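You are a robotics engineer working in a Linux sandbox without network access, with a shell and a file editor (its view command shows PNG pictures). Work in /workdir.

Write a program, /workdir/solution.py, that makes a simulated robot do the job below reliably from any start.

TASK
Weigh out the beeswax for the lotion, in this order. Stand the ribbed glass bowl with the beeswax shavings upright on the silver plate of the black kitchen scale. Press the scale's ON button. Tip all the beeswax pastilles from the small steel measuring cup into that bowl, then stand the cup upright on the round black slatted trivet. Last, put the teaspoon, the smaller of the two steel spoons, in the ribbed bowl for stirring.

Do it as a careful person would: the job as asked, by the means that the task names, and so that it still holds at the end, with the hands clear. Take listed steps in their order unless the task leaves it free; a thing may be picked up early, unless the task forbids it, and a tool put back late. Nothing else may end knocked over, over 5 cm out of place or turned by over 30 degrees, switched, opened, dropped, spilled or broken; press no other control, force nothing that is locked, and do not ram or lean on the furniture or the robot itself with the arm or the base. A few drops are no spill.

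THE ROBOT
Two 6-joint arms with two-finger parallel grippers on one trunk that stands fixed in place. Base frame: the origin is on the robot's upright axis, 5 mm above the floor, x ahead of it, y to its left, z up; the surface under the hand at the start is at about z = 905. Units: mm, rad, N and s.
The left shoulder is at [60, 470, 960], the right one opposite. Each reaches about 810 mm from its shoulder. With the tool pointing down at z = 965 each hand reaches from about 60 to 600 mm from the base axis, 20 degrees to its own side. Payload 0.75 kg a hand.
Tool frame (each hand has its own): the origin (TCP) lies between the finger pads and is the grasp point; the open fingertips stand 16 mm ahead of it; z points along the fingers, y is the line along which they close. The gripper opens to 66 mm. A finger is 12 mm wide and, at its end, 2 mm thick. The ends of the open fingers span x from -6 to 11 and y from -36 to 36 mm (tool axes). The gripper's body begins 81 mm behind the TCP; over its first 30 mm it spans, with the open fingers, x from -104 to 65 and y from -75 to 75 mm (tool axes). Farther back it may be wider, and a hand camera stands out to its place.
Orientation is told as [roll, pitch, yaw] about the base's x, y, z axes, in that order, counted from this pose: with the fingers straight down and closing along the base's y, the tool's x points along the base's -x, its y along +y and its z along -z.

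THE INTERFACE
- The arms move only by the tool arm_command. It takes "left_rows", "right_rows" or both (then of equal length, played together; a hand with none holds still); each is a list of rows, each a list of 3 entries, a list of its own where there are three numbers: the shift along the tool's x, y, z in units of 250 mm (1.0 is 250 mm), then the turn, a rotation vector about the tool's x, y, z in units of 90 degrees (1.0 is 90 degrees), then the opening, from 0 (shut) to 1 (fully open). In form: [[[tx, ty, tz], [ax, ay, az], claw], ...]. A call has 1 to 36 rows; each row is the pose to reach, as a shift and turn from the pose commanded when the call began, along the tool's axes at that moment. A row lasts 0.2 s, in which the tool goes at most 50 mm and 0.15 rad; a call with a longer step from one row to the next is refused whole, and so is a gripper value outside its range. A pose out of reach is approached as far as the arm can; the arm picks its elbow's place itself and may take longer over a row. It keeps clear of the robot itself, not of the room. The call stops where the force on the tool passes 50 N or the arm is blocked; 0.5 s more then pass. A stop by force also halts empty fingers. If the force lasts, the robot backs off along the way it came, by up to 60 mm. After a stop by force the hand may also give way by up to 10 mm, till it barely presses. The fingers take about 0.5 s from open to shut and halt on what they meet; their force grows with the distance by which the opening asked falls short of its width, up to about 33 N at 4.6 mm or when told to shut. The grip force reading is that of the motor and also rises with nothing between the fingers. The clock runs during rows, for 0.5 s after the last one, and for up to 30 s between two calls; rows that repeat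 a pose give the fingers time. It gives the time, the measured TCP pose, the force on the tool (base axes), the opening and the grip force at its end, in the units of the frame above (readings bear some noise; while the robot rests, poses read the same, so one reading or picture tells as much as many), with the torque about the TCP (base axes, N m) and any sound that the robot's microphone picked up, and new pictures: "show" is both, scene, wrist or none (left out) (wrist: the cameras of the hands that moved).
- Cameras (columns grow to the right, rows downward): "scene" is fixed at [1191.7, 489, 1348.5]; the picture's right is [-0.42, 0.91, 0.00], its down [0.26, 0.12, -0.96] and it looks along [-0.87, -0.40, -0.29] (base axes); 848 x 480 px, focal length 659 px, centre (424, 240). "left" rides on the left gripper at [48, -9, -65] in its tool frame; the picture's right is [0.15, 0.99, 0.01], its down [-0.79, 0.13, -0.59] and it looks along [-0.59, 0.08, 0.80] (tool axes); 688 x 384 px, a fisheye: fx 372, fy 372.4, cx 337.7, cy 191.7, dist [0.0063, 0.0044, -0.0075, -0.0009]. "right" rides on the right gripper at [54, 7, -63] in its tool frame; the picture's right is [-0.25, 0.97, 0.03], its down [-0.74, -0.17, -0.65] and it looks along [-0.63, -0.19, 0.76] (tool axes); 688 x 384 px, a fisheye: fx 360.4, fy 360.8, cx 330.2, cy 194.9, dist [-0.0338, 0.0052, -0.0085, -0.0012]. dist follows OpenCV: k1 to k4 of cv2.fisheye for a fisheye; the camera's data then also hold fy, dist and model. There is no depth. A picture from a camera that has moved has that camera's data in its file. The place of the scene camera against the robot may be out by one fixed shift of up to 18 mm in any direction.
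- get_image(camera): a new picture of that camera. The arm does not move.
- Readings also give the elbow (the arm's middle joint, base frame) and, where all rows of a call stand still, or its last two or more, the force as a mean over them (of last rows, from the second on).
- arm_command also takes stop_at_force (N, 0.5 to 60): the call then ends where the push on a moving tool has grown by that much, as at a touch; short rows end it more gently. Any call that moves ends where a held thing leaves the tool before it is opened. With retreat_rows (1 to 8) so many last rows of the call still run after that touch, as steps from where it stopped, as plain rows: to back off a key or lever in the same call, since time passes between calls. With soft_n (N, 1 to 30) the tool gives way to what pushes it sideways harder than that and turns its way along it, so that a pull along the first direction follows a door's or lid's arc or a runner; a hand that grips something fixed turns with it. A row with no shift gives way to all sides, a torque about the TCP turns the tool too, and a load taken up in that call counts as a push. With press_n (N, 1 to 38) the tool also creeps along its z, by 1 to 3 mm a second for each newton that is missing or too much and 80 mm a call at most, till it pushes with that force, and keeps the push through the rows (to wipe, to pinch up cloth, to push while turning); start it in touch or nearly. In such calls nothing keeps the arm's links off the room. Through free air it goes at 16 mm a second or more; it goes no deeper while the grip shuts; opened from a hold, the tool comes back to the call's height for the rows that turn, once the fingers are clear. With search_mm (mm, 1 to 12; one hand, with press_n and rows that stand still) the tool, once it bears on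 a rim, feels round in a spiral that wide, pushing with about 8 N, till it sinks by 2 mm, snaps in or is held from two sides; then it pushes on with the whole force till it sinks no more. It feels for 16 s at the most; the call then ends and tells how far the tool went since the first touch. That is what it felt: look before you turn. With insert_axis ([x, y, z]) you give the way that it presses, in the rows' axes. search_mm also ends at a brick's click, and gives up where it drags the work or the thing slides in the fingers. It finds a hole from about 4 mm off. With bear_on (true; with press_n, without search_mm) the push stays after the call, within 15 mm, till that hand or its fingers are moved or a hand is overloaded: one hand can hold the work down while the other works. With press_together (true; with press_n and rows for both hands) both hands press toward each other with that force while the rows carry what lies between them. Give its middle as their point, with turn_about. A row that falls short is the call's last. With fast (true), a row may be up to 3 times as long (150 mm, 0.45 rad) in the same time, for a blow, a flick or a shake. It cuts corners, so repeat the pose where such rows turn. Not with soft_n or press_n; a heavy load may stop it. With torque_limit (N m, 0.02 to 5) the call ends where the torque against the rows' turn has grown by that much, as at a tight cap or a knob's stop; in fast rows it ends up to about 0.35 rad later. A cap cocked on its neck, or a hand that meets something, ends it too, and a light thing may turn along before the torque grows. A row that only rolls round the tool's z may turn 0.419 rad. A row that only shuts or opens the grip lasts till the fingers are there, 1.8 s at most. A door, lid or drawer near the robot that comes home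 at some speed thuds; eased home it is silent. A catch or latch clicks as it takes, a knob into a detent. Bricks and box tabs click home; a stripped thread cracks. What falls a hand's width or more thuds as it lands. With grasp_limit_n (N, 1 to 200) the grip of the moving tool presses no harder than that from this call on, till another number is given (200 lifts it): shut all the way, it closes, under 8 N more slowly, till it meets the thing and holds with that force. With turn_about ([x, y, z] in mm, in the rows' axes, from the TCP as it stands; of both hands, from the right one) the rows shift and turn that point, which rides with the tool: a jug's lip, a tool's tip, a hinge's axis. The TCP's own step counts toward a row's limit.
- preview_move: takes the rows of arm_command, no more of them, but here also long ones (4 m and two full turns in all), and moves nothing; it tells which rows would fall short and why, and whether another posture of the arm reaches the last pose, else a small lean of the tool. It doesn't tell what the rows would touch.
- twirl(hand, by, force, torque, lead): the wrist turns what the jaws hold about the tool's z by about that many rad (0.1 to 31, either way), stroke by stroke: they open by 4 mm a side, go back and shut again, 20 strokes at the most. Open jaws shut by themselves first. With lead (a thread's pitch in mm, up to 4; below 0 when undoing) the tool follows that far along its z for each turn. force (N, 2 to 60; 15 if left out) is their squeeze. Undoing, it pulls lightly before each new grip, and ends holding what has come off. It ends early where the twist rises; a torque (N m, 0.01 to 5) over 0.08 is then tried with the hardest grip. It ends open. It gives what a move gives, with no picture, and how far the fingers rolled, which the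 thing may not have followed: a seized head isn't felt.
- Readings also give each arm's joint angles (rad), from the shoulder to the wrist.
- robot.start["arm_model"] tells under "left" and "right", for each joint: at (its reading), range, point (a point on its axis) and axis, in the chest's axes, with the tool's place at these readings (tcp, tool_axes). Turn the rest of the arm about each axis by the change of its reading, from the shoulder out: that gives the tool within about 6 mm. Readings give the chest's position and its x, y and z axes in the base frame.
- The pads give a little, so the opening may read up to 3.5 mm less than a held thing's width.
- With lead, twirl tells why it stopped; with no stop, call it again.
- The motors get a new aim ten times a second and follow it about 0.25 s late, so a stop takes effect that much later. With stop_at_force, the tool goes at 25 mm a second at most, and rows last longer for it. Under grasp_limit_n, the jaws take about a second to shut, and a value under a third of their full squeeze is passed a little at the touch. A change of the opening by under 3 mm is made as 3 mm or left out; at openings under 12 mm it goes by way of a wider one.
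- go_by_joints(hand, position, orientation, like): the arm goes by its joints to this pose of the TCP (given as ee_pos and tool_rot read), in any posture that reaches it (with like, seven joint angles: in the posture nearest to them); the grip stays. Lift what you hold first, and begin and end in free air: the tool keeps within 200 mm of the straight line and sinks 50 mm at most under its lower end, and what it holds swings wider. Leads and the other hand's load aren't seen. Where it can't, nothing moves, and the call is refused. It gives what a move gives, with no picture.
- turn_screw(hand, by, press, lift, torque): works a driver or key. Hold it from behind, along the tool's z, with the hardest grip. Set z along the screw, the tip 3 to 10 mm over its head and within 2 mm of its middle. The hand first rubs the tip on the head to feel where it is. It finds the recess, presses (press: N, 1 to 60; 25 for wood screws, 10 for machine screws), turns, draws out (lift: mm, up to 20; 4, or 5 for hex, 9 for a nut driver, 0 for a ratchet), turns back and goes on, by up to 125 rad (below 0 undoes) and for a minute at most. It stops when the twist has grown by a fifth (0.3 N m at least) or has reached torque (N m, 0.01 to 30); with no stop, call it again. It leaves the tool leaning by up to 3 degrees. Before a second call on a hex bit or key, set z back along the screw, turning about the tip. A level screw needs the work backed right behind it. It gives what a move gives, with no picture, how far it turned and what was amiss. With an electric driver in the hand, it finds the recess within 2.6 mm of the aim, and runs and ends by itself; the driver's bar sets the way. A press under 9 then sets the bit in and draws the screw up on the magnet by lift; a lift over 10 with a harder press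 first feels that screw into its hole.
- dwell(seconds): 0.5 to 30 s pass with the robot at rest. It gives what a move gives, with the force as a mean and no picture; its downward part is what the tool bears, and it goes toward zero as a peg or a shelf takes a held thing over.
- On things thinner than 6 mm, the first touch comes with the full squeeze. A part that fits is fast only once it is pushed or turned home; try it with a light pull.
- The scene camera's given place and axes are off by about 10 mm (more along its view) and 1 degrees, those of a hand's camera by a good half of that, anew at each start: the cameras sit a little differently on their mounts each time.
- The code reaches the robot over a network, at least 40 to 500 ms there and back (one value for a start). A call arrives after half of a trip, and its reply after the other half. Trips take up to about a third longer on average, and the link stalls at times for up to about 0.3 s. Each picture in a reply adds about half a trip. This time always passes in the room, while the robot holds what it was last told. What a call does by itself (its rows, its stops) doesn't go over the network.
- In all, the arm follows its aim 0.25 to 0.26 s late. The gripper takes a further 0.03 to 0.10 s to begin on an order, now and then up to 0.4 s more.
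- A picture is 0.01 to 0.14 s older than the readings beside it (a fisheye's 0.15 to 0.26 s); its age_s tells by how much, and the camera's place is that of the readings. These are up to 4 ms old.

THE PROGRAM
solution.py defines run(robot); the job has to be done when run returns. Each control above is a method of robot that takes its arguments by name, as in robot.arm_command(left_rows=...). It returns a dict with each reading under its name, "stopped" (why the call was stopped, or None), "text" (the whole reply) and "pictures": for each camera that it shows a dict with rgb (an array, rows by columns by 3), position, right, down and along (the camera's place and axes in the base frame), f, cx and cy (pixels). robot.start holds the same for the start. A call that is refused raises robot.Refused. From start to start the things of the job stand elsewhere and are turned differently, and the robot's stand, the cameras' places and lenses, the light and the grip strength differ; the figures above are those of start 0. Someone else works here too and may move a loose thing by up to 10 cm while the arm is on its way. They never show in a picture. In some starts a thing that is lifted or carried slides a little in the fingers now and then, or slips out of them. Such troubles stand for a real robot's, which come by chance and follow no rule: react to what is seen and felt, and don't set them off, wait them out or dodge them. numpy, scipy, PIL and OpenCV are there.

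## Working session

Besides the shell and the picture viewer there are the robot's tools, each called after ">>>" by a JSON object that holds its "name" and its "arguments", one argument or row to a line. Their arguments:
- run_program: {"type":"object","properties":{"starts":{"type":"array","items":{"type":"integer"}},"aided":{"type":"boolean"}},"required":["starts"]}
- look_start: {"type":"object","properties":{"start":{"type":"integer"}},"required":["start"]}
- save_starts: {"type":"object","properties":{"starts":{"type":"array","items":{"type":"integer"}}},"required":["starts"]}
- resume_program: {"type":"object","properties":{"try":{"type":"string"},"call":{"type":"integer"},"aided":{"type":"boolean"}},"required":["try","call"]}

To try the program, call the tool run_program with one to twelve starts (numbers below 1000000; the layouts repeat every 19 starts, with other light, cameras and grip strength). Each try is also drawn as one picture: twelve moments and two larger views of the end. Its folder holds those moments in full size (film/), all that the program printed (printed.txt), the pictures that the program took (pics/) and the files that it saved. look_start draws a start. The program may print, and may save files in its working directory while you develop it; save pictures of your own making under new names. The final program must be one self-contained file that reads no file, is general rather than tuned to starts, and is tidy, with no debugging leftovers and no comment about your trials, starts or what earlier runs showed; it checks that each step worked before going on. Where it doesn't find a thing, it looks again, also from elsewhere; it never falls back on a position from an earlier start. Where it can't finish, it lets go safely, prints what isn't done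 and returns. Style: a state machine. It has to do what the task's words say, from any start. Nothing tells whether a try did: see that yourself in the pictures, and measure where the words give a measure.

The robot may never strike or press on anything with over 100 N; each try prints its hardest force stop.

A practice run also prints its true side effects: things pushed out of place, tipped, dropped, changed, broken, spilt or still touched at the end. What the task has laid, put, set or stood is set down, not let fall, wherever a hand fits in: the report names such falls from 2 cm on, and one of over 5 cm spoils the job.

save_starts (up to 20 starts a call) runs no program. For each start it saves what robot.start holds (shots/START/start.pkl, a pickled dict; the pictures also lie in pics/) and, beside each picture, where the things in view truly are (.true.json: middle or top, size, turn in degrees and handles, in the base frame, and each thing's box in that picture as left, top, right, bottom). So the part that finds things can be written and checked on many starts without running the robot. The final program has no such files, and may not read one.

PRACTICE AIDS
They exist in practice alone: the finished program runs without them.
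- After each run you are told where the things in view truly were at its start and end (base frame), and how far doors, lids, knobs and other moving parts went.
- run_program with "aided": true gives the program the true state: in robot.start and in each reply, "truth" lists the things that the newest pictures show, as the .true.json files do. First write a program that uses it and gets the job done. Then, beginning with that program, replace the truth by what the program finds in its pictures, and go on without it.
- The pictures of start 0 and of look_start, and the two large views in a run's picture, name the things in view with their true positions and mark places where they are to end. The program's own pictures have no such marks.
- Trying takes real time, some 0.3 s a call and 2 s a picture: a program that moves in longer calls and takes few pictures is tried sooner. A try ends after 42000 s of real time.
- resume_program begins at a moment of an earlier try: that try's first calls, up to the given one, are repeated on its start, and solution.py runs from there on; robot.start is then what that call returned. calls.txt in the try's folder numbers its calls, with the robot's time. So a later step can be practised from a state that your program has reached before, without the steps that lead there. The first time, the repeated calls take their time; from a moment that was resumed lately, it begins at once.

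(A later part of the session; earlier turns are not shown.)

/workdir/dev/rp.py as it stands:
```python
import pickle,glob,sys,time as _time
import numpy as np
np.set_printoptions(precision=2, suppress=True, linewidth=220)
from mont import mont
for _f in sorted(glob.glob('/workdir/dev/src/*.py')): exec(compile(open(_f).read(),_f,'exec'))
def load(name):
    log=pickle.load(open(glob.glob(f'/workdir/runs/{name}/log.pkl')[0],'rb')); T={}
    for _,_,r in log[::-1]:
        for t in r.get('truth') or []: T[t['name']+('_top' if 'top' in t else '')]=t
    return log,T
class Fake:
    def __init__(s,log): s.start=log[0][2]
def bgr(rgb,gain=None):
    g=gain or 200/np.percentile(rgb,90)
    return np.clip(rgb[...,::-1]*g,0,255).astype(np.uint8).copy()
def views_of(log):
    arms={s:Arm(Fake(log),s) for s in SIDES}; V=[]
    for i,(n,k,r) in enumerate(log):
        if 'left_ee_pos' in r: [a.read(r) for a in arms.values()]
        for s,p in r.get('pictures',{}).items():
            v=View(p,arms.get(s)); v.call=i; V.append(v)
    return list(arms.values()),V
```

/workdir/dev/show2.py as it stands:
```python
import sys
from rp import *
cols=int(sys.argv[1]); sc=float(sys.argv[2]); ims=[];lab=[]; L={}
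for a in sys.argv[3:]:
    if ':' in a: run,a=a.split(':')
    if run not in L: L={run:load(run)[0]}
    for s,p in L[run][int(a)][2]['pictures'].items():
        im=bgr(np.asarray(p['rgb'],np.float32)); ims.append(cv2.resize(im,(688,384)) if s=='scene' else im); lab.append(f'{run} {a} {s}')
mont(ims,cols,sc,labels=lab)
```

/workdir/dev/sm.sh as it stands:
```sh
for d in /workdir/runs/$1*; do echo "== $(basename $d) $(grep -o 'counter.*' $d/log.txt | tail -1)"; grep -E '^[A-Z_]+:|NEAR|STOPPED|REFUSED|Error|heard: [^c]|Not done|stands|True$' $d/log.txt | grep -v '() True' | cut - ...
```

>>> {"name": "run_program", "arguments": {
  "starts": [51,52,53,54,55,56,42]
}}

```text
start 51: the program ran to its end; ended at 797 s after 365 calls; force stops 0; side effects: none; picture: runs/024_start51/film.png
truly, at the start (base frame, mm): ribbed glass bowl middle [493.0, -45.0, 956.0], turned -84.0 degrees; scale plate top [418.0, 134.0, 931.0], turned -95.0 degrees; scale power button middle [348.0, 187.0, 931.0], slid to -0.0 (shut 0.0, open 2.0); measuring cup middle [625.0, 305.0, 937.0], turned 31.0 degrees; trivet top [349.0, 387.0, 929.0], turned 16.0 degrees; teaspoon middle [346.0, -19.0, 918.0], turned -156.0 degrees; trivet middle [349.0, 387.0, 920.0], turned 16.0 degrees; spoon middle [408.0, -537.0, 920.0], turned 78.0 degrees; pot holder middle [325.0, 622.0, 917.0], turned -98.0 degrees; tea tree bottle cap middle [470.0, -296.0, 972.0], turned -81.0 degrees; hot plate dial middle [547.0, 450.0, 979.0], turned to 0.0 degrees (shut 0.0, open 165.0); lavender bottle cap middle [425.0, -242.0, 972.0], turned -88.0 degrees; timer dial middle [532.0, -566.0, 959.0], turned to 0.0 degrees (shut 0.0, open 355.0); tea tree oil bottle middle [470.0, -296.0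, 943.0], turned -81.0 degrees; lavender oil bottle middle [425.0, -242.0, 943.0], turned -88.0 degrees; kitchen timer middle [532.0, -566.0, 928.0], turned -99.0 degrees
truly, at the end (base frame, mm): ribbed glass bowl middle [423.0, 127.0, 976.0], turned -82.0 degrees; scale plate top [418.0, 134.0, 931.0], turned -95.0 degrees; scale power button middle [348.0, 187.0, 931.0], slid to -0.0 (shut 0.0, open 2.0); measuring cup middle [370.0, 349.0, 955.0], turned -52.0 degrees; trivet top [351.0, 386.0, 929.0], turned 16.0 degrees; teaspoon middle [417.0, 110.0, 984.0], turned 71.0 degrees; trivet middle [351.0, 386.0, 920.0], turned 16.0 degrees; spoon middle [408.0, -537.0, 920.0], turned 78.0 degrees; pot holder middle [325.0, 622.0, 917.0], turned -98.0 degrees; tea tree bottle cap middle [470.0, -296.0, 972.0], turned -81.0 degrees; hot plate dial middle [547.0, 450.0, 979.0], turned to 0.0 degrees (shut 0.0, open 165.0); timer dial middle [532.0, -566.0, 959.0], turned to 0.0 degrees (shut 0.0, open 355.0); lavender bottle cap middle [425.0, -242.0, 972.0], turned -88.0 degrees; tea tree oil bottle middle [470.0, -296.0, 943.0], turned -81.0 degrees; kitchen timer middle [532.0, -566.0, 928.0], turned -99.0 degrees; lavender oil bottle middle [425.0, -242.0, 943.0], turned -88.0 degrees
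truly, parts that move: scale power button slides from 0 (shut) to 2 (open) mm: -0 at the start, -0 to 0.7 on the way, -0 at the end; hot plate dial turns from 0 (shut) to 165 (open) degrees: 0 at the start, 0 to 0 on the way, 0 at the end; timer dial turns from 0 (shut) to 355 (open) degrees: 0 at the start, 0 to 0 on the way, 0 at the end; scale tare button slides from 0 (shut) to 2 (open) mm: -0 at the start, -0 to -0 on the way, -0 at the end; top island chest drawer slides from 0 (shut) to 475 (open) mm: 0 at the start, 0 to 0 on the way, 0 at the end
The job is done.
cpu 115

start 52: the program ran to its end; ended at 671 s after 307 calls; force stops 0; side effects: none; picture: runs/024_start52/film.png
truly, at the start (base frame, mm): ribbed glass bowl middle [512.0, -173.0, 965.0], turned -94.0 degrees; scale plate top [469.0, 24.0, 939.0], turned -84.0 degrees; scale power button middle [391.0, 63.0, 939.0], slid to -0.0 (shut 0.0, open 2.0); measuring cup middle [639.0, 78.0, 946.0], turned 179.0 degrees; trivet top [434.0, 243.0, 938.0], turned 78.0 degrees; teaspoon middle [367.0, -134.0, 927.0], turned 10.0 degrees; tea tree bottle cap middle [413.0, -392.0, 980.0], turned -145.0 degrees; lavender bottle cap middle [409.0, -340.0, 980.0], turned -102.0 degrees; lavender oil bottle middle [409.0, -340.0, 951.0], turned -102.0 degrees; spoon middle [351.0, -640.0, 928.0], turned 65.0 degrees; pot holder middle [473.0, 513.0, 926.0], turned -76.0 degrees; coconut oil bowl middle [399.0, -247.0, 954.0], turned -94.0 degrees; timer dial middle [460.0, -693.0, 967.0], turned to 0.0 degrees (shut 0.0, open 355.0); coconut oil lump middle [421.0, -258.0, 932.0]; coconut oil lump middle [390.0, -234.0, 932.0]; shea butter bowl middle [532.0, -322.0, 954.0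], turned -84.0 degrees
truly, at the end (base frame, mm): ribbed glass bowl middle [468.0, 33.0, 984.0], turned -57.0 degrees; scale plate top [469.0, 24.0, 939.0], turned -84.0 degrees; scale power button middle [391.0, 63.0, 939.0], slid to -0.0 (shut 0.0, open 2.0); measuring cup middle [406.0, 271.0, 964.0], turned 133.0 degrees; trivet top [434.0, 243.0, 938.0], turned 78.0 degrees; teaspoon middle [492.0, 44.0, 1001.0], turned -151.0 degrees; tea tree bottle cap middle [413.0, -392.0, 980.0], turned -145.0 degrees; lavender bottle cap middle [409.0, -340.0, 980.0], turned -102.0 degrees; tea tree oil bottle middle [413.0, -392.0, 951.0], turned -145.0 degrees; lavender oil bottle middle [409.0, -340.0, 951.0], turned -102.0 degrees; spoon middle [351.0, -640.0, 928.0], turned 65.0 degrees; pot holder middle [473.0, 513.0, 926.0], turned -76.0 degrees; coconut oil bowl middle [399.0, -247.0, 954.0], turned -94.0 degrees; coconut oil lump middle [409.0, -273.0, 931.0]; coconut oil lump middle [421.0, -258.0, 932.0]; timer dial middle [460.0, -693.0, 967.0], turned to 0.0 degrees (shut 0.0, open 355.0)
truly, parts that move: scale power button slides from 0 (shut) to 2 (open) mm: -0 at the start, -0 to 1.2 on the way, -0 at the end; timer dial turns from 0 (shut) to 355 (open) degrees: 0 at the start, 0 to 0 on the way, 0 at the end; hot plate dial turns from 0 (shut) to 165 (open) degrees: 0 at the start, 0 to 0 on the way, 0 at the end; scale tare button slides from 0 (shut) to 2 (open) mm: -0 at the start, -0 to -0 on the way, -0 at the end; top island chest drawer slides from 0 (shut) to 475 (open) mm: 0 at the start, 0 to 0 on the way, 0 at the end
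The job is done.
cpu 108

start 53: the program ran to its end; ended at 490 s after 269 calls; force stops 0; side effects: none; picture: runs/024_start53/film.png
truly, at the start (base frame, mm): ribbed glass bowl middle [552.0, -376.0, 957.0], turned -84.0 degrees; scale plate top [411.0, 42.0, 931.0], turned -96.0 degrees; scale power button middle [342.0, 96.0, 931.0], slid to -0.0 (shut 0.0, open 2.0); measuring cup middle [666.0, -102.0, 938.0], turned 62.0 degrees; trivet top [442.0, -201.0, 930.0], turned 136.0 degrees; teaspoon middle [399.0, -356.0, 919.0], turned 6.0 degrees; coconut oil bowl middle [454.0, -469.0, 946.0], turned -84.0 degrees; coconut oil lump middle [443.0, -458.0, 925.0]; coconut oil lump middle [441.0, -490.0, 923.0]; coconut oil lump middle [469.0, -494.0, 923.0]; lavender bottle cap middle [507.0, -562.0, 972.0], turned -64.0 degrees; coconut oil lump middle [478.0, -477.0, 924.0]; tea tree bottle cap middle [495.0, -625.0, 972.0], turned -71.0 degrees; pot holder middle [385.0, 291.0, 918.0], turned -75.0 degrees; lavender oil bottle middle [507.0, -562.0, 943.0], turned -64.0 degrees; tea tree oil bottle middle [495.0, -625.0, 943.0], turned -71.0 degrees
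truly, at the end (base frame, mm): ribbed glass bowl middle [411.0, 44.0, 976.0], turned -47.0 degrees; scale plate top [411.0, 42.0, 931.0], turned -96.0 degrees; scale power button middle [342.0, 96.0, 931.0], slid to -0.0 (shut 0.0, open 2.0); measuring cup middle [470.0, -171.0, 956.0], turned 44.0 degrees; trivet top [442.0, -201.0, 930.0], turned 136.0 degrees; teaspoon middle [426.0, 57.0, 985.0], turned -138.0 degrees; coconut oil bowl middle [454.0, -469.0, 946.0], turned -84.0 degrees; coconut oil lump middle [443.0, -458.0, 925.0]; coconut oil lump middle [441.0, -490.0, 923.0]; lavender bottle cap middle [507.0, -562.0, 972.0], turned -64.0 degrees; coconut oil lump middle [469.0, -494.0, 923.0]; coconut oil lump middle [478.0, -477.0, 924.0]; tea tree bottle cap middle [495.0, -625.0, 972.0], turned -71.0 degrees; lavender oil bottle middle [507.0, -562.0, 943.0], turned -64.0 degrees; pot holder middle [385.0, 291.0, 918.0], turned -75.0 degrees; tea tree oil bottle middle [495.0, -625.0, 943.0], turned -71.0 degrees
truly, parts that move: scale power button slides from 0 (shut) to 2 (open) mm: -0 at the start, -0 to 1.5 on the way, -0 at the end; hot plate dial turns from 0 (shut) to 165 (open) degrees: 0 at the start, 0 to 0 on the way, 0 at the end; scale tare button slides from 0 (shut) to 2 (open) mm: -0 at the start, -0 to -0 on the way, -0 at the end; top island chest drawer slides from 0 (shut) to 475 (open) mm: 0 at the start, 0 to 0 on the way, 0 at the end; second island chest drawer slides from 0 (shut) to 475 (open) mm: 0 at the start, 0 to 0 on the way, 0 at the end
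The job is done.
cpu 96

start 54: the program ran to its end; ended at 553 s after 271 calls; force stops 0; side effects: none; picture: runs/024_start54/film.png
truly, at the start (base frame, mm): ribbed glass bowl middle [563.0, -411.0, 960.0], turned 1.0 degrees; scale plate top [420.0, -264.0, 935.0], turned -97.0 degrees; scale power button middle [352.0, -208.0, 934.0], slid to -0.0 (shut 0.0, open 2.0); measuring cup middle [748.0, -324.0, 941.0], turned -8.0 degrees; trivet top [381.0, -11.0, 933.0], turned -59.0 degrees; teaspoon middle [321.0, -407.0, 922.0], turned 4.0 degrees; coconut oil bowl middle [343.0, -522.0, 949.0], turned -95.0 degrees; coconut oil lump middle [333.0, -508.0, 928.0]; lavender bottle cap middle [380.0, -606.0, 976.0], turned -76.0 degrees; coconut oil lump middle [325.0, -540.0, 926.0]; coconut oil lump middle [364.0, -533.0, 928.0]; coconut oil lump middle [352.0, -548.0, 927.0]; tea tree bottle cap middle [320.0, -655.0, 976.0], turned -82.0 degrees; lavender oil bottle middle [380.0, -606.0, 947.0], turned -76.0 degrees; scale tare button middle [341.0, -302.0, 934.0], slid to -0.0 (shut 0.0, open 2.0); tea tree oil bottle middle [320.0, -655.0, 947.0], turned -82.0 degrees
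truly, at the end (base frame, mm): ribbed glass bowl middle [423.0, -264.0, 979.0], turned 6.0 degrees; scale power button middle [352.0, -208.0, 934.0], slid to -0.0 (shut 0.0, open 2.0); measuring cup middle [414.0, 12.0, 959.0], turned 36.0 degrees; trivet top [381.0, -11.0, 933.0], turned -59.0 degrees; teaspoon middle [409.0, -253.0, 987.0], turned -40.0 degrees; coconut oil bowl middle [343.0, -522.0, 949.0], turned -95.0 degrees; lavender bottle cap middle [380.0, -606.0, 976.0], turned -76.0 degrees; coconut oil lump middle [333.0, -508.0, 928.0]; coconut oil lump middle [325.0, -540.0, 926.0]; coconut oil lump middle [364.0, -533.0, 928.0]; coconut oil lump middle [352.0, -548.0, 927.0]; tea tree bottle cap middle [320.0, -655.0, 976.0], turned -82.0 degrees; lavender oil bottle middle [380.0, -606.0, 947.0], turned -76.0 degrees; scale tare button middle [341.0, -302.0, 934.0], slid to -0.0 (shut 0.0, open 2.0); tea tree oil bottle middle [320.0, -655.0, 947.0], turned -82.0 degrees; shea butter bowl middle [475.0, -598.0, 949.0], turned -85.0 degrees
truly, parts that move: scale power button slides from 0 (shut) to 2 (open) mm: -0 at the start, -0 to 1.5 on the way, -0 at the end; scale tare button slides from 0 (shut) to 2 (open) mm: -0 at the start, -0 to -0 on the way, -0 at the end; hot plate dial turns from 0 (shut) to 165 (open) degrees: 0 at the start, 0 to 0 on the way, 0 at the end; top island chest drawer slides from 0 (shut) to 475 (open) mm: 0 at the start, 0 to 0 on the way, 0 at the end
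The job is done.
cpu 98

start 55: the program ran to its end; ended at 613 s after 306 calls; force stops 0; side effects: none; picture: runs/024_start55/film.png
truly, at the start (base frame, mm): ribbed glass bowl middle [427.0, -677.0, 961.0], turned -96.0 degrees; scale plate top [392.0, -245.0, 936.0], turned -102.0 degrees; scale power button middle [329.0, -184.0, 936.0], slid to -0.0 (shut 0.0, open 2.0); measuring cup middle [561.0, -487.0, 942.0], turned -126.0 degrees; trivet top [356.0, -474.0, 934.0], turned 130.0 degrees; teaspoon middle [281.0, -630.0, 923.0], turned -6.0 degrees; trivet middle [356.0, -474.0, 925.0], turned 130.0 degrees; scale tare button middle [310.0, -276.0, 936.0], slid to -0.0 (shut 0.0, open 2.0); kitchen scale middle [370.0, -241.0, 926.0], turned -102.0 degrees; coconut oil bowl middle [311.0, -748.0, 951.0], turned -96.0 degrees; coconut oil lump middle [302.0, -734.0, 929.0]; coconut oil lump middle [332.0, -760.0, 929.0]; coconut oil lump middle [293.0, -765.0, 927.0]; coconut oil lump middle [320.0, -774.0, 928.0]; lavender bottle cap middle [304.0, -839.0, 977.0], turned -52.0 degrees; hot plate dial middle [582.0, -204.0, 984.0], turned to 0.0 degrees (shut 0.0, open 165.0)
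truly, at the end (base frame, mm): ribbed glass bowl middle [394.0, -246.0, 981.0], turned -96.0 degrees; scale power button middle [329.0, -184.0, 936.0], slid to -0.0 (shut 0.0, open 2.0); measuring cup middle [313.0, -475.0, 960.0], turned 177.0 degrees; trivet top [357.0, -474.0, 934.0], turned 130.0 degrees; teaspoon middle [380.0, -239.0, 995.0], turned -24.0 degrees; trivet middle [357.0, -474.0, 925.0], turned 130.0 degrees; scale tare button middle [310.0, -276.0, 936.0], slid to -0.0 (shut 0.0, open 2.0); kitchen scale middle [370.0, -241.0, 926.0], turned -102.0 degrees; coconut oil bowl middle [311.0, -748.0, 951.0], turned -96.0 degrees; coconut oil lump middle [302.0, -734.0, 929.0]; coconut oil lump middle [332.0, -760.0, 929.0]; coconut oil lump middle [293.0, -765.0, 927.0]; coconut oil lump middle [320.0, -774.0, 928.0]; lavender bottle cap middle [304.0, -839.0, 977.0], turned -52.0 degrees; hot plate dial middle [582.0, -204.0, 984.0], turned to 0.0 degrees (shut 0.0, open 165.0)
truly, parts that move: scale power button slides from 0 (shut) to 2 (open) mm: -0 at the start, -0 to 1.4 on the way, -0 at the end; scale tare button slides from 0 (shut) to 2 (open) mm: -0 at the start, -0 to -0 on the way, -0 at the end; hot plate dial turns from 0 (shut) to 165 (open) degrees: 0 at the start, 0 to 0 on the way, 0 at the end; top island chest drawer slides from 0 (shut) to 475 (open) mm: 0 at the start, 0 to 0 on the way, 0 at the end; second island chest drawer slides from 0 (shut) to 475 (open) mm: 0 at the start, 0 to 0 on the way, 0 at the end; left island cupboard door turns from 0 (shut) to 108 (open) degrees: 0 at the start, 0 to 0 on the way, 0 at the end
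The job is done.
cpu 113

start 56: the program ran to its end; ended at 580 s after 272 calls; force stops 0; side effects: none; picture: runs/024_start56/film.png
truly, at the start (base frame, mm): ribbed glass bowl middle [531.0, -173.0, 950.0], turned -91.0 degrees; scale plate top [466.0, -14.0, 925.0], turned -93.0 degrees; scale power button middle [394.0, 37.0, 925.0], slid to -0.0 (shut 0.0, open 2.0); measuring cup middle [651.0, 131.0, 931.0], turned 78.0 degrees; trivet top [419.0, 241.0, 923.0], turned 5.0 degrees; teaspoon middle [335.0, -239.0, 912.0], turned 84.0 degrees; tea tree bottle cap middle [486.0, -390.0, 966.0], turned -114.0 degrees; pot holder middle [438.0, 451.0, 911.0], turned -97.0 degrees; lavender bottle cap middle [464.0, -335.0, 966.0], turned -73.0 degrees; tea tree oil bottle middle [486.0, -390.0, 937.0], turned -114.0 degrees; spoon middle [393.0, -644.0, 914.0], turned 54.0 degrees; lavender oil bottle middle [464.0, -335.0, 937.0], turned -73.0 degrees; coconut oil bowl middle [422.0, -254.0, 940.0], turned -91.0 degrees; coconut oil lump middle [434.0, -279.0, 917.0]; coconut oil lump middle [445.0, -264.0, 918.0]; coconut oil lump middle [412.0, -241.0, 918.0]
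truly, at the end (base frame, mm): ribbed glass bowl middle [473.0, -10.0, 970.0], turned -59.0 degrees; scale plate top [466.0, -14.0, 925.0], turned -93.0 degrees; scale power button middle [394.0, 37.0, 925.0], slid to -0.0 (shut 0.0, open 2.0); measuring cup middle [581.0, 148.0, 931.0], turned 66.0 degrees; trivet top [419.0, 241.0, 923.0], turned 5.0 degrees; teaspoon middle [335.0, -239.0, 912.0], turned 84.0 degrees; tea tree bottle cap middle [486.0, -390.0, 966.0], turned -114.0 degrees; lavender bottle cap middle [464.0, -335.0, 966.0], turned -73.0 degrees; pot holder middle [438.0, 451.0, 911.0], turned -97.0 degrees; tea tree oil bottle middle [486.0, -390.0, 937.0], turned -114.0 degrees; lavender oil bottle middle [464.0, -335.0, 937.0], turned -73.0 degrees; spoon middle [393.0, -644.0, 914.0], turned 54.0 degrees; coconut oil bowl middle [422.0, -254.0, 940.0], turned -91.0 degrees; coconut oil lump middle [434.0, -279.0, 917.0]; coconut oil lump middle [445.0, -264.0, 918.0]; coconut oil lump middle [412.0, -241.0, 918.0]
truly, parts that move: scale power button slides from 0 (shut) to 2 (open) mm: -0 at the start, -0 to 1.5 on the way, -0 at the end; hot plate dial turns from 0 (shut) to 165 (open) degrees: 0 at the start, 0 to 0 on the way, 0 at the end; scale tare button slides from 0 (shut) to 2 (open) mm: -0 at the start, -0 to -0 on the way, -0 at the end; timer dial turns from 0 (shut) to 355 (open) degrees: 0 at the start, 0 to 0 on the way, 0 at the end
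Not done: tipping all the pastilles into the bowl; standing the cup on the trivet; putting the teaspoon in the bowl
cpu 113

start 42: the program ran to its end; ended at 497 s after 251 calls; force stops 0; side effects: none; picture: runs/024_start42/film.png
truly, at the start (base frame, mm): ribbed glass bowl middle [523.0, -1.0, 965.0], turned -86.0 degrees; scale plate top [401.0, 370.0, 939.0], turned -70.0 degrees; scale power button middle [315.0, 389.0, 939.0], slid to -0.0 (shut 0.0, open 2.0); measuring cup middle [670.0, 235.0, 946.0], turned -172.0 degrees; trivet top [433.0, 161.0, 938.0], turned 150.0 degrees; teaspoon middle [375.0, 21.0, 927.0], turned -159.0 degrees; kitchen scale middle [380.0, 363.0, 930.0], turned -70.0 degrees; spoon middle [435.0, -487.0, 929.0], turned 101.0 degrees; scale tare button middle [348.0, 301.0, 939.0], slid to -0.0 (shut 0.0, open 2.0); pot holder middle [401.0, 601.0, 926.0], turned -72.0 degrees; timer dial middle [550.0, -523.0, 968.0], turned to 0.0 degrees (shut 0.0, open 355.0); hot plate dial middle [587.0, 493.0, 987.0], turned to 0.0 degrees (shut 0.0, open 165.0); kitchen timer middle [550.0, -523.0, 937.0], turned -101.0 degrees; lavender bottle cap middle [444.0, -182.0, 981.0], turned -93.0 degrees; tea tree bottle cap middle [487.0, -203.0, 981.0], turned -83.0 degrees; lavender oil bottle middle [444.0, -182.0, 952.0], turned -93.0 degrees
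truly, at the end (base frame, mm): ribbed glass bowl middle [402.0, 368.0, 984.0], turned -81.0 degrees; scale power button middle [315.0, 389.0, 939.0], slid to -0.0 (shut 0.0, open 2.0); measuring cup middle [425.0, 197.0, 964.0], turned 100.0 degrees; trivet top [433.0, 161.0, 938.0], turned 150.0 degrees; teaspoon middle [394.0, 384.0, 993.0], turned -61.0 degrees; kitchen scale middle [381.0, 363.0, 930.0], turned -70.0 degrees; spoon middle [435.0, -487.0, 929.0], turned 101.0 degrees; pot holder middle [401.0, 601.0, 926.0], turned -72.0 degrees; timer dial middle [550.0, -523.0, 968.0], turned to 0.0 degrees (shut 0.0, open 355.0); hot plate dial middle [587.0, 493.0, 987.0], turned to 0.0 degrees (shut 0.0, open 165.0); kitchen timer middle [550.0, -523.0, 937.0], turned -101.0 degrees; lavender bottle cap middle [444.0, -182.0, 981.0], turned -93.0 degrees; tea tree bottle cap middle [487.0, -203.0, 981.0], turned -83.0 degrees; lavender oil bottle middle [444.0, -182.0, 952.0], turned -93.0 degrees; tea tree oil bottle middle [487.0, -203.0, 952.0], turned -83.0 degrees; lotion jar lid middle [643.0, -418.0, 967.0], turned -125.0 degrees
truly, parts that move: scale power button slides from 0 (shut) to 2 (open) mm: -0 at the start, -0 to 1.3 on the way, -0 at the end; scale tare button slides from 0 (shut) to 2 (open) mm: -0 at the start, -0 to -0 on the way, -0 at the end; timer dial turns from 0 (shut) to 355 (open) degrees: 0 at the start, 0 to 0 on the way, 0 at the end; hot plate dial turns from 0 (shut) to 165 (open) degrees: 0 at the start, 0 to 0 on the way, 0 at the end
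The job is done.
cpu 95
```

```bash
cd /workdir && sh dev/sm.sh 024
```

```text
== 024_start42 counter 919.0 misfit 0.30 cross 6/57
bowl left/37 c0.2 k104;u 0.55 [3 1 -1];[5 -1 1];cup left/40 c1.9 k67;u 0.58 [-2 1 1];pourway tip -100 lee 16 (was 12) c1.1;[-2 -4 -0];teaspoon left/6 c0.4 k166;u 0.55 [2 1 0];spoon score 0.63;[5 -2 1];[-1 -7 -0];
== 024_start51 counter 912.0 misfit 0.33 cross 9/61
   STOPPED call 237 stopped in row 6 (left hand): the held thing left the tool; the commanded pose is now the measured one
LAY_TEASPOON: the left arm was stopped: stopped in row 6 (left hand): the held thing left the tool; the commanded pose is now the 
291   NEAR bring_over/convey/follow held-scale 3 (8,30)
331   NEAR run/lay_teaspoon/travel held-bowl 3 (19,11)
bowl left/37 c0.3 k104;u 0.41 [1 -0 -0];[8 -7 0];cup left/20 c0.0 k39;u 0.57 [-2 2 3];pourway tip 101 lee 28 (was 24) c3.6;[-5 -4 0];teaspoon left/6 c0.8 k148;u 0.43 [-3 -2 3];spoon score 0.14;teaspoon right/20 c1.0 k115;u 0.62 [-1 1 -2];teaspoon left/0 c0.5 k142;u 0.67 [-1 1 -1];spoon score 0.52;[10 -5 0];[-6 -4 0];
== 024_start52 counter 919.6 misfit 0.48 cross 5/45
268   NEAR run/lay_teaspoon/travel held-plain bowl 12 (20,190)
bowl right/33 c0.1 k81;u 0.52 [0 -0 0];[3 9 1];cup left/55 c2.0 k41;u 0.62 [-2 2 4];cup left/35 c0.4 k30;u 0.55 [-2 1 3];pourway tip -166 lee 40 (was 36) c6.1;[0 -4 -0];teaspoon right/12 c0.1 k128;u 0.69 [1 -1 -3];spoon score 0.69;[3 10 0];[4 4 -0];
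== 024_start53 counter 911.0 misfit 0.40 cross 10/53
bowl right/24 c0.1 k42;u 0.58 [-0 2 -1];[1 1 1];cup right/35 c1.0 k58;u 0.58 [-2 0 2];pourway tip -148 lee 28 (was 24) c3.0;[-1 0 0];teaspoon right/10 c0.2 k24;u 0.64 [-0 -1 -3];spoon score 0.57;[2 3 0];[-1 0 0];
== 024_start54 counter 915.0 misfit 0.29 cross 9/61
bowl right/14 c0.0 k94;u 0.68 [0 -0 1];[6 0 0];cup right/35 c0.9 k27;u 0.54 [-3 1 3];pourway tip 150 lee 28 (was 36) c2.9;[-1 -1 0];teaspoon right/0 c0.6 k119;u 0.74 [1 -0 -0];spoon score 0.58;[7 -1 0];[-1 -1 0];
== 024_start55 counter 916.3 misfit 0.37 cross 2/43
   STOPPED call 231 stopped in row 9 (right hand): the held thing left the tool; the commanded pose is now the measured one
LAY_TEASPOON: the right arm was stopped: stopped in row 9 (right hand): the held thing left the tool; the commanded pose is now th
bowl right/14 c0.0 k94;u 0.68 [-3 4 1];[6 -4 1];cup right/20 c0.0 k58;u 0.58 [0 2 -1];pourway tip -99 lee 28 (was 24) c2.8;[-1 -5 -0];teaspoon right/10 c0.2 k106;u 0.69 [1 -1 -2];spoon score 0.14;teaspoon right/0 c0.0 k99;u 0.73 [2 -0 -1];spoon score 0.53;[6 -1 0];[-2 -2 0];
== 024_start56 counter 903.8 misfit 0.32 cross 12/60
TAKE_CUP: the cup is not where it was
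TAKE_CUP: the cup is not where it was
TAKE_CUP: the cup is not where it was
TAKE_CUP: the cup is not where it was
TAKE_CUP: the cup is not where it was
TAKE_CUP: the cup is not where it was
Not done: tipping all the pastilles into the bowl; standing the cup on the trivet; putting the teaspoon in the bowl
bowl right/24 c0.0 k101;u 0.61 [-0 -0 1];[10 4 0];cup left/50 c1.0 k60;u 0.56 [-2 2 1];cup left/35 c0.5 k73;cup left/35 c0.5 k73;cup left/35 c0.5 k73;cup left/35 c0.5 k73;cup left/35 c0.5 k73;cup left/35 c0.5 k73;
```

```bash
cd /workdir && cut -c1-140 runs/024_start56/log.txt | awk '($1+0>145 && $1+0<225) || /^[A-Z]/' | head -32; echo; cut -c1-140 runs/024_start51/log.txt | awk '($1+0>225 && $1+0<340) || /^[A-Z ]/' | head -40; echo;  cut -c1-140 runs/024_start55/log.txt | awk '($1+0>220 && $1+0<265) || /^[A-Z ]/' | grep -v "see bowl"
```

```text
149   see cup l1 0.55(649 83 904|77 t0) 0.27(642 108 921|82 t0) 0.21(547 -87 921|104 t0)
156   is_under cup True 0.56 [-2.  2.  1.]
164   held cup gap 4.0 (650 73 924|77 t17) turned [-12.  13.   1.] 
170   held cup gap 3.9 (570 107 915|76 t0) turned [-12.  13.  -1.] 
178   release cup seen (572 106 904|77 t3) first (566 116 905|77 t14)
183   see cup l1 0.68(571 104 903|66 t0) 0.47(569 112 921|65 t0) 0.40(486 12 921|-117 t0)
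186   see bowl l1 0.61(481 -14 923|0 t0) 0.35(480 -15 904|0 t0) 0.34(483 -29 903|0 t0)
187   grasp cup left slant 35 cost 0.5 clutter 73
191   see cup l1 0.54(570 104 904|179 t0) 0.37(563 120 921|-179 t0) 0.25(490 86 921|-62 t0)
TAKE_CUP: the cup is not where it was
195   see trivet l1 0.55(427 236 921|-171 t0) 0.30(423 269 921|4 t0) 0.26(426 211 922|5 t0)
199   see cup l1 0.65(571 104 904|66 t0) 0.45(565 107 921|64 t0) 0.42(482 9 922|-124 t0)
202   see bowl l1 0.62(481 -15 923|0 t0) 0.36(480 -16 904|0 t0) 0.28(571 91 923|2 t0)
203   grasp cup left slant 35 cost 0.5 clutter 73
207   see cup l1 0.54(570 104 904|-178 t0) 0.36(562 120 921|-179 t0) 0.31(497 86 921|-71 t0)
TAKE_CUP: the cup is not where it was
211   see trivet l1 0.53(427 236 921|8 t0) 0.29(423 268 921|6 t0) 0.24(427 205 921|4 t0)
215   see cup l1 0.65(571 103 904|66 t0) 0.45(565 107 921|64 t0) 0.43(482 9 921|-124 t0)
218   see bowl l1 0.61(481 -15 923|0 t0) 0.60(480 -14 923|-1 t0) 0.37(478 -15 903|-1 t0)
219   grasp cup left slant 35 cost 0.5 clutter 73
223   see cup l1 0.53(570 104 904|179 t0) 0.37(561 120 921|-179 t0) 0.26(494 86 921|-63 t0)
TAKE_CUP: the cup is not where it was
TAKE_CUP: the cup is not where it was
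TAKE_CUP: the cup is not where it was
TAKE_CUP: the cup is not where it was
Not done: tipping all the pastilles into the bowl; standing the cup on the trivet; putting the teaspoon in the bowl

   call 136 heard: click
227   is_under teaspoon True 0.43 [-3. -2.  3.]
235   held teaspoon gap 5.0 (336 -15 930|-154 t0) turned [-0.  0.  1.] 
235 TAKE_TEASPOON -> LAY_TEASPOON t=None cpu=92
   STOPPED call 237 stopped in row 6 (left hand): the held thing left the tool; the commanded pose is now the measured one
LAY_TEASPOON: the left arm was stopped: stopped in row 6 (left hand): the held thing left the tool; the commanded pose is now the measured o
238   release teaspoon seen (341 -19 1056|-153 t11) first (345 -16 1056|-154 t11)
245   see bowl l1 0.63(415 128 931|-1 t0) 0.63(416 128 931|0 t0) 0.39(409 127 912|2 t0)
248   see bowl l1 0.66(416 128 931|-1 t0) 0.66(416 128 931|-1 t0) 0.43(414 128 912|-1 t0)
251   see bowl l1 0.62(418 127 931|1 t0) 0.35(429 129 912|0 t0) 0.33(380 143 911|-2 t0)
254   see bowl l1 0.64(416 125 931|-1 t0) 0.64(416 125 931|-1 t0) 0.44(414 126 912|0 t0)
257   see bowl l1 0.63(417 128 931|2 t0) 0.63(416 128 931|0 t0) 0.43(414 127 912|0 t0)
257   spoon_is_in_bowl () False
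257   spoon score 0.14
257 CHECK_TEASPOON -> TAKE_TEASPOON t=None cpu=99
260   see teaspoon l1 0.50(385 2 912|-133 t0) 0.32(340 20 912|-72 t0)
263   see teaspoon l1 0.52(385 2 912|-134 t0) 0.36(387 -68 912|143 t0)
263   grasp teaspoon right slant 20 cost 1.0 clutter 115
267   see teaspoon r1 0.53(383 3 912|-134 t0) 0.38(351 -79 912|91 t0) 0.35(342 16 912|-76 t0)
280   is_under teaspoon True 0.62 [-1.  1. -2.]
288   held teaspoon gap 4.7 (382 0 925|-135 t2) turned [-0. -2. -1.] 
291   NEAR bring_over/convey/follow held-scale 3 (8,30)
294   held teaspoon gap 4.7 (307 0 924|-76 t3) turned [-0. -4. -3.] 
302   release teaspoon seen (305 3 911|-75 t0) first (305 3 911|-72 t4)
308   see teaspoon l1 0.58(305 -1 911|-71 t0) 0.37(318 -88 912|89 t0)
311   see bowl l1 0.62(416 128 931|2 t0) 0.61(415 128 931|0 t0) 0.42(414 127 912|0 t0)
312   grasp teaspoon left slant 0 cost 0.5 clutter 142
315   see teaspoon l1 0.63(305 0 912|-71 t0) 0.46(336 -92 912|108 t0)
321   is_under teaspoon True 0.67 [-1.  1. -1.]
329   held teaspoon gap 5.3 (303 3 927|-70 t2) turned [0. 2. 0.] 
329 TAKE_TEASPOON -> LAY_TEASPOON t=None cpu=108
331   NEAR run/lay_teaspoon/travel held-bowl 3 (19,11)
334   held teaspoon gap 5.3 (398 118 1053|70 t25) turned [ 0. -0.  0.] 
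335   has_moved ('bowl',) False
The job is done.

   call 133 heard: click
222   is_under teaspoon True 0.69 [ 1. -1. -2.]
230   held teaspoon gap 5.7 (273 -630 937|-8 t1) turned [-0. -2. -0.] 
230 TAKE_TEASPOON -> LAY_TEASPOON t=None cpu=95
   STOPPED call 231 stopped in row 9 (right hand): the held thing left the tool; the commanded pose is now the measured one
LAY_TEASPOON: the right arm was stopped: stopped in row 9 (right hand): the held thing left the tool; the commanded pose is now the measured
232   release teaspoon seen (364 -630 937|-8 t1) first (365 -630 936|-8 t0)
251   spoon_is_in_bowl () False
251   spoon score 0.14
251 CHECK_TEASPOON -> TAKE_TEASPOON t=None cpu=101
254   see teaspoon r1 0.64(327 -628 916|-10 t0) 0.40(231 -511 916|88 t0)
257   see teaspoon r1 0.65(328 -630 916|-8 t0) 0.41(370 -686 916|92 t0) 0.36(391 -593 916|-118 t0)
261   grasp teaspoon right slant 0 cost 0.0 clutter 99
264   see teaspoon r1 0.64(329 -630 916|-9 t0) 0.42(267 -763 916|52 t0)
The job is done.
```

```bash
cd /workdir/dev && python3 show2.py 2 0.8 024_start56:183 191 024_start51:235 329
```

```text
(no output)
```

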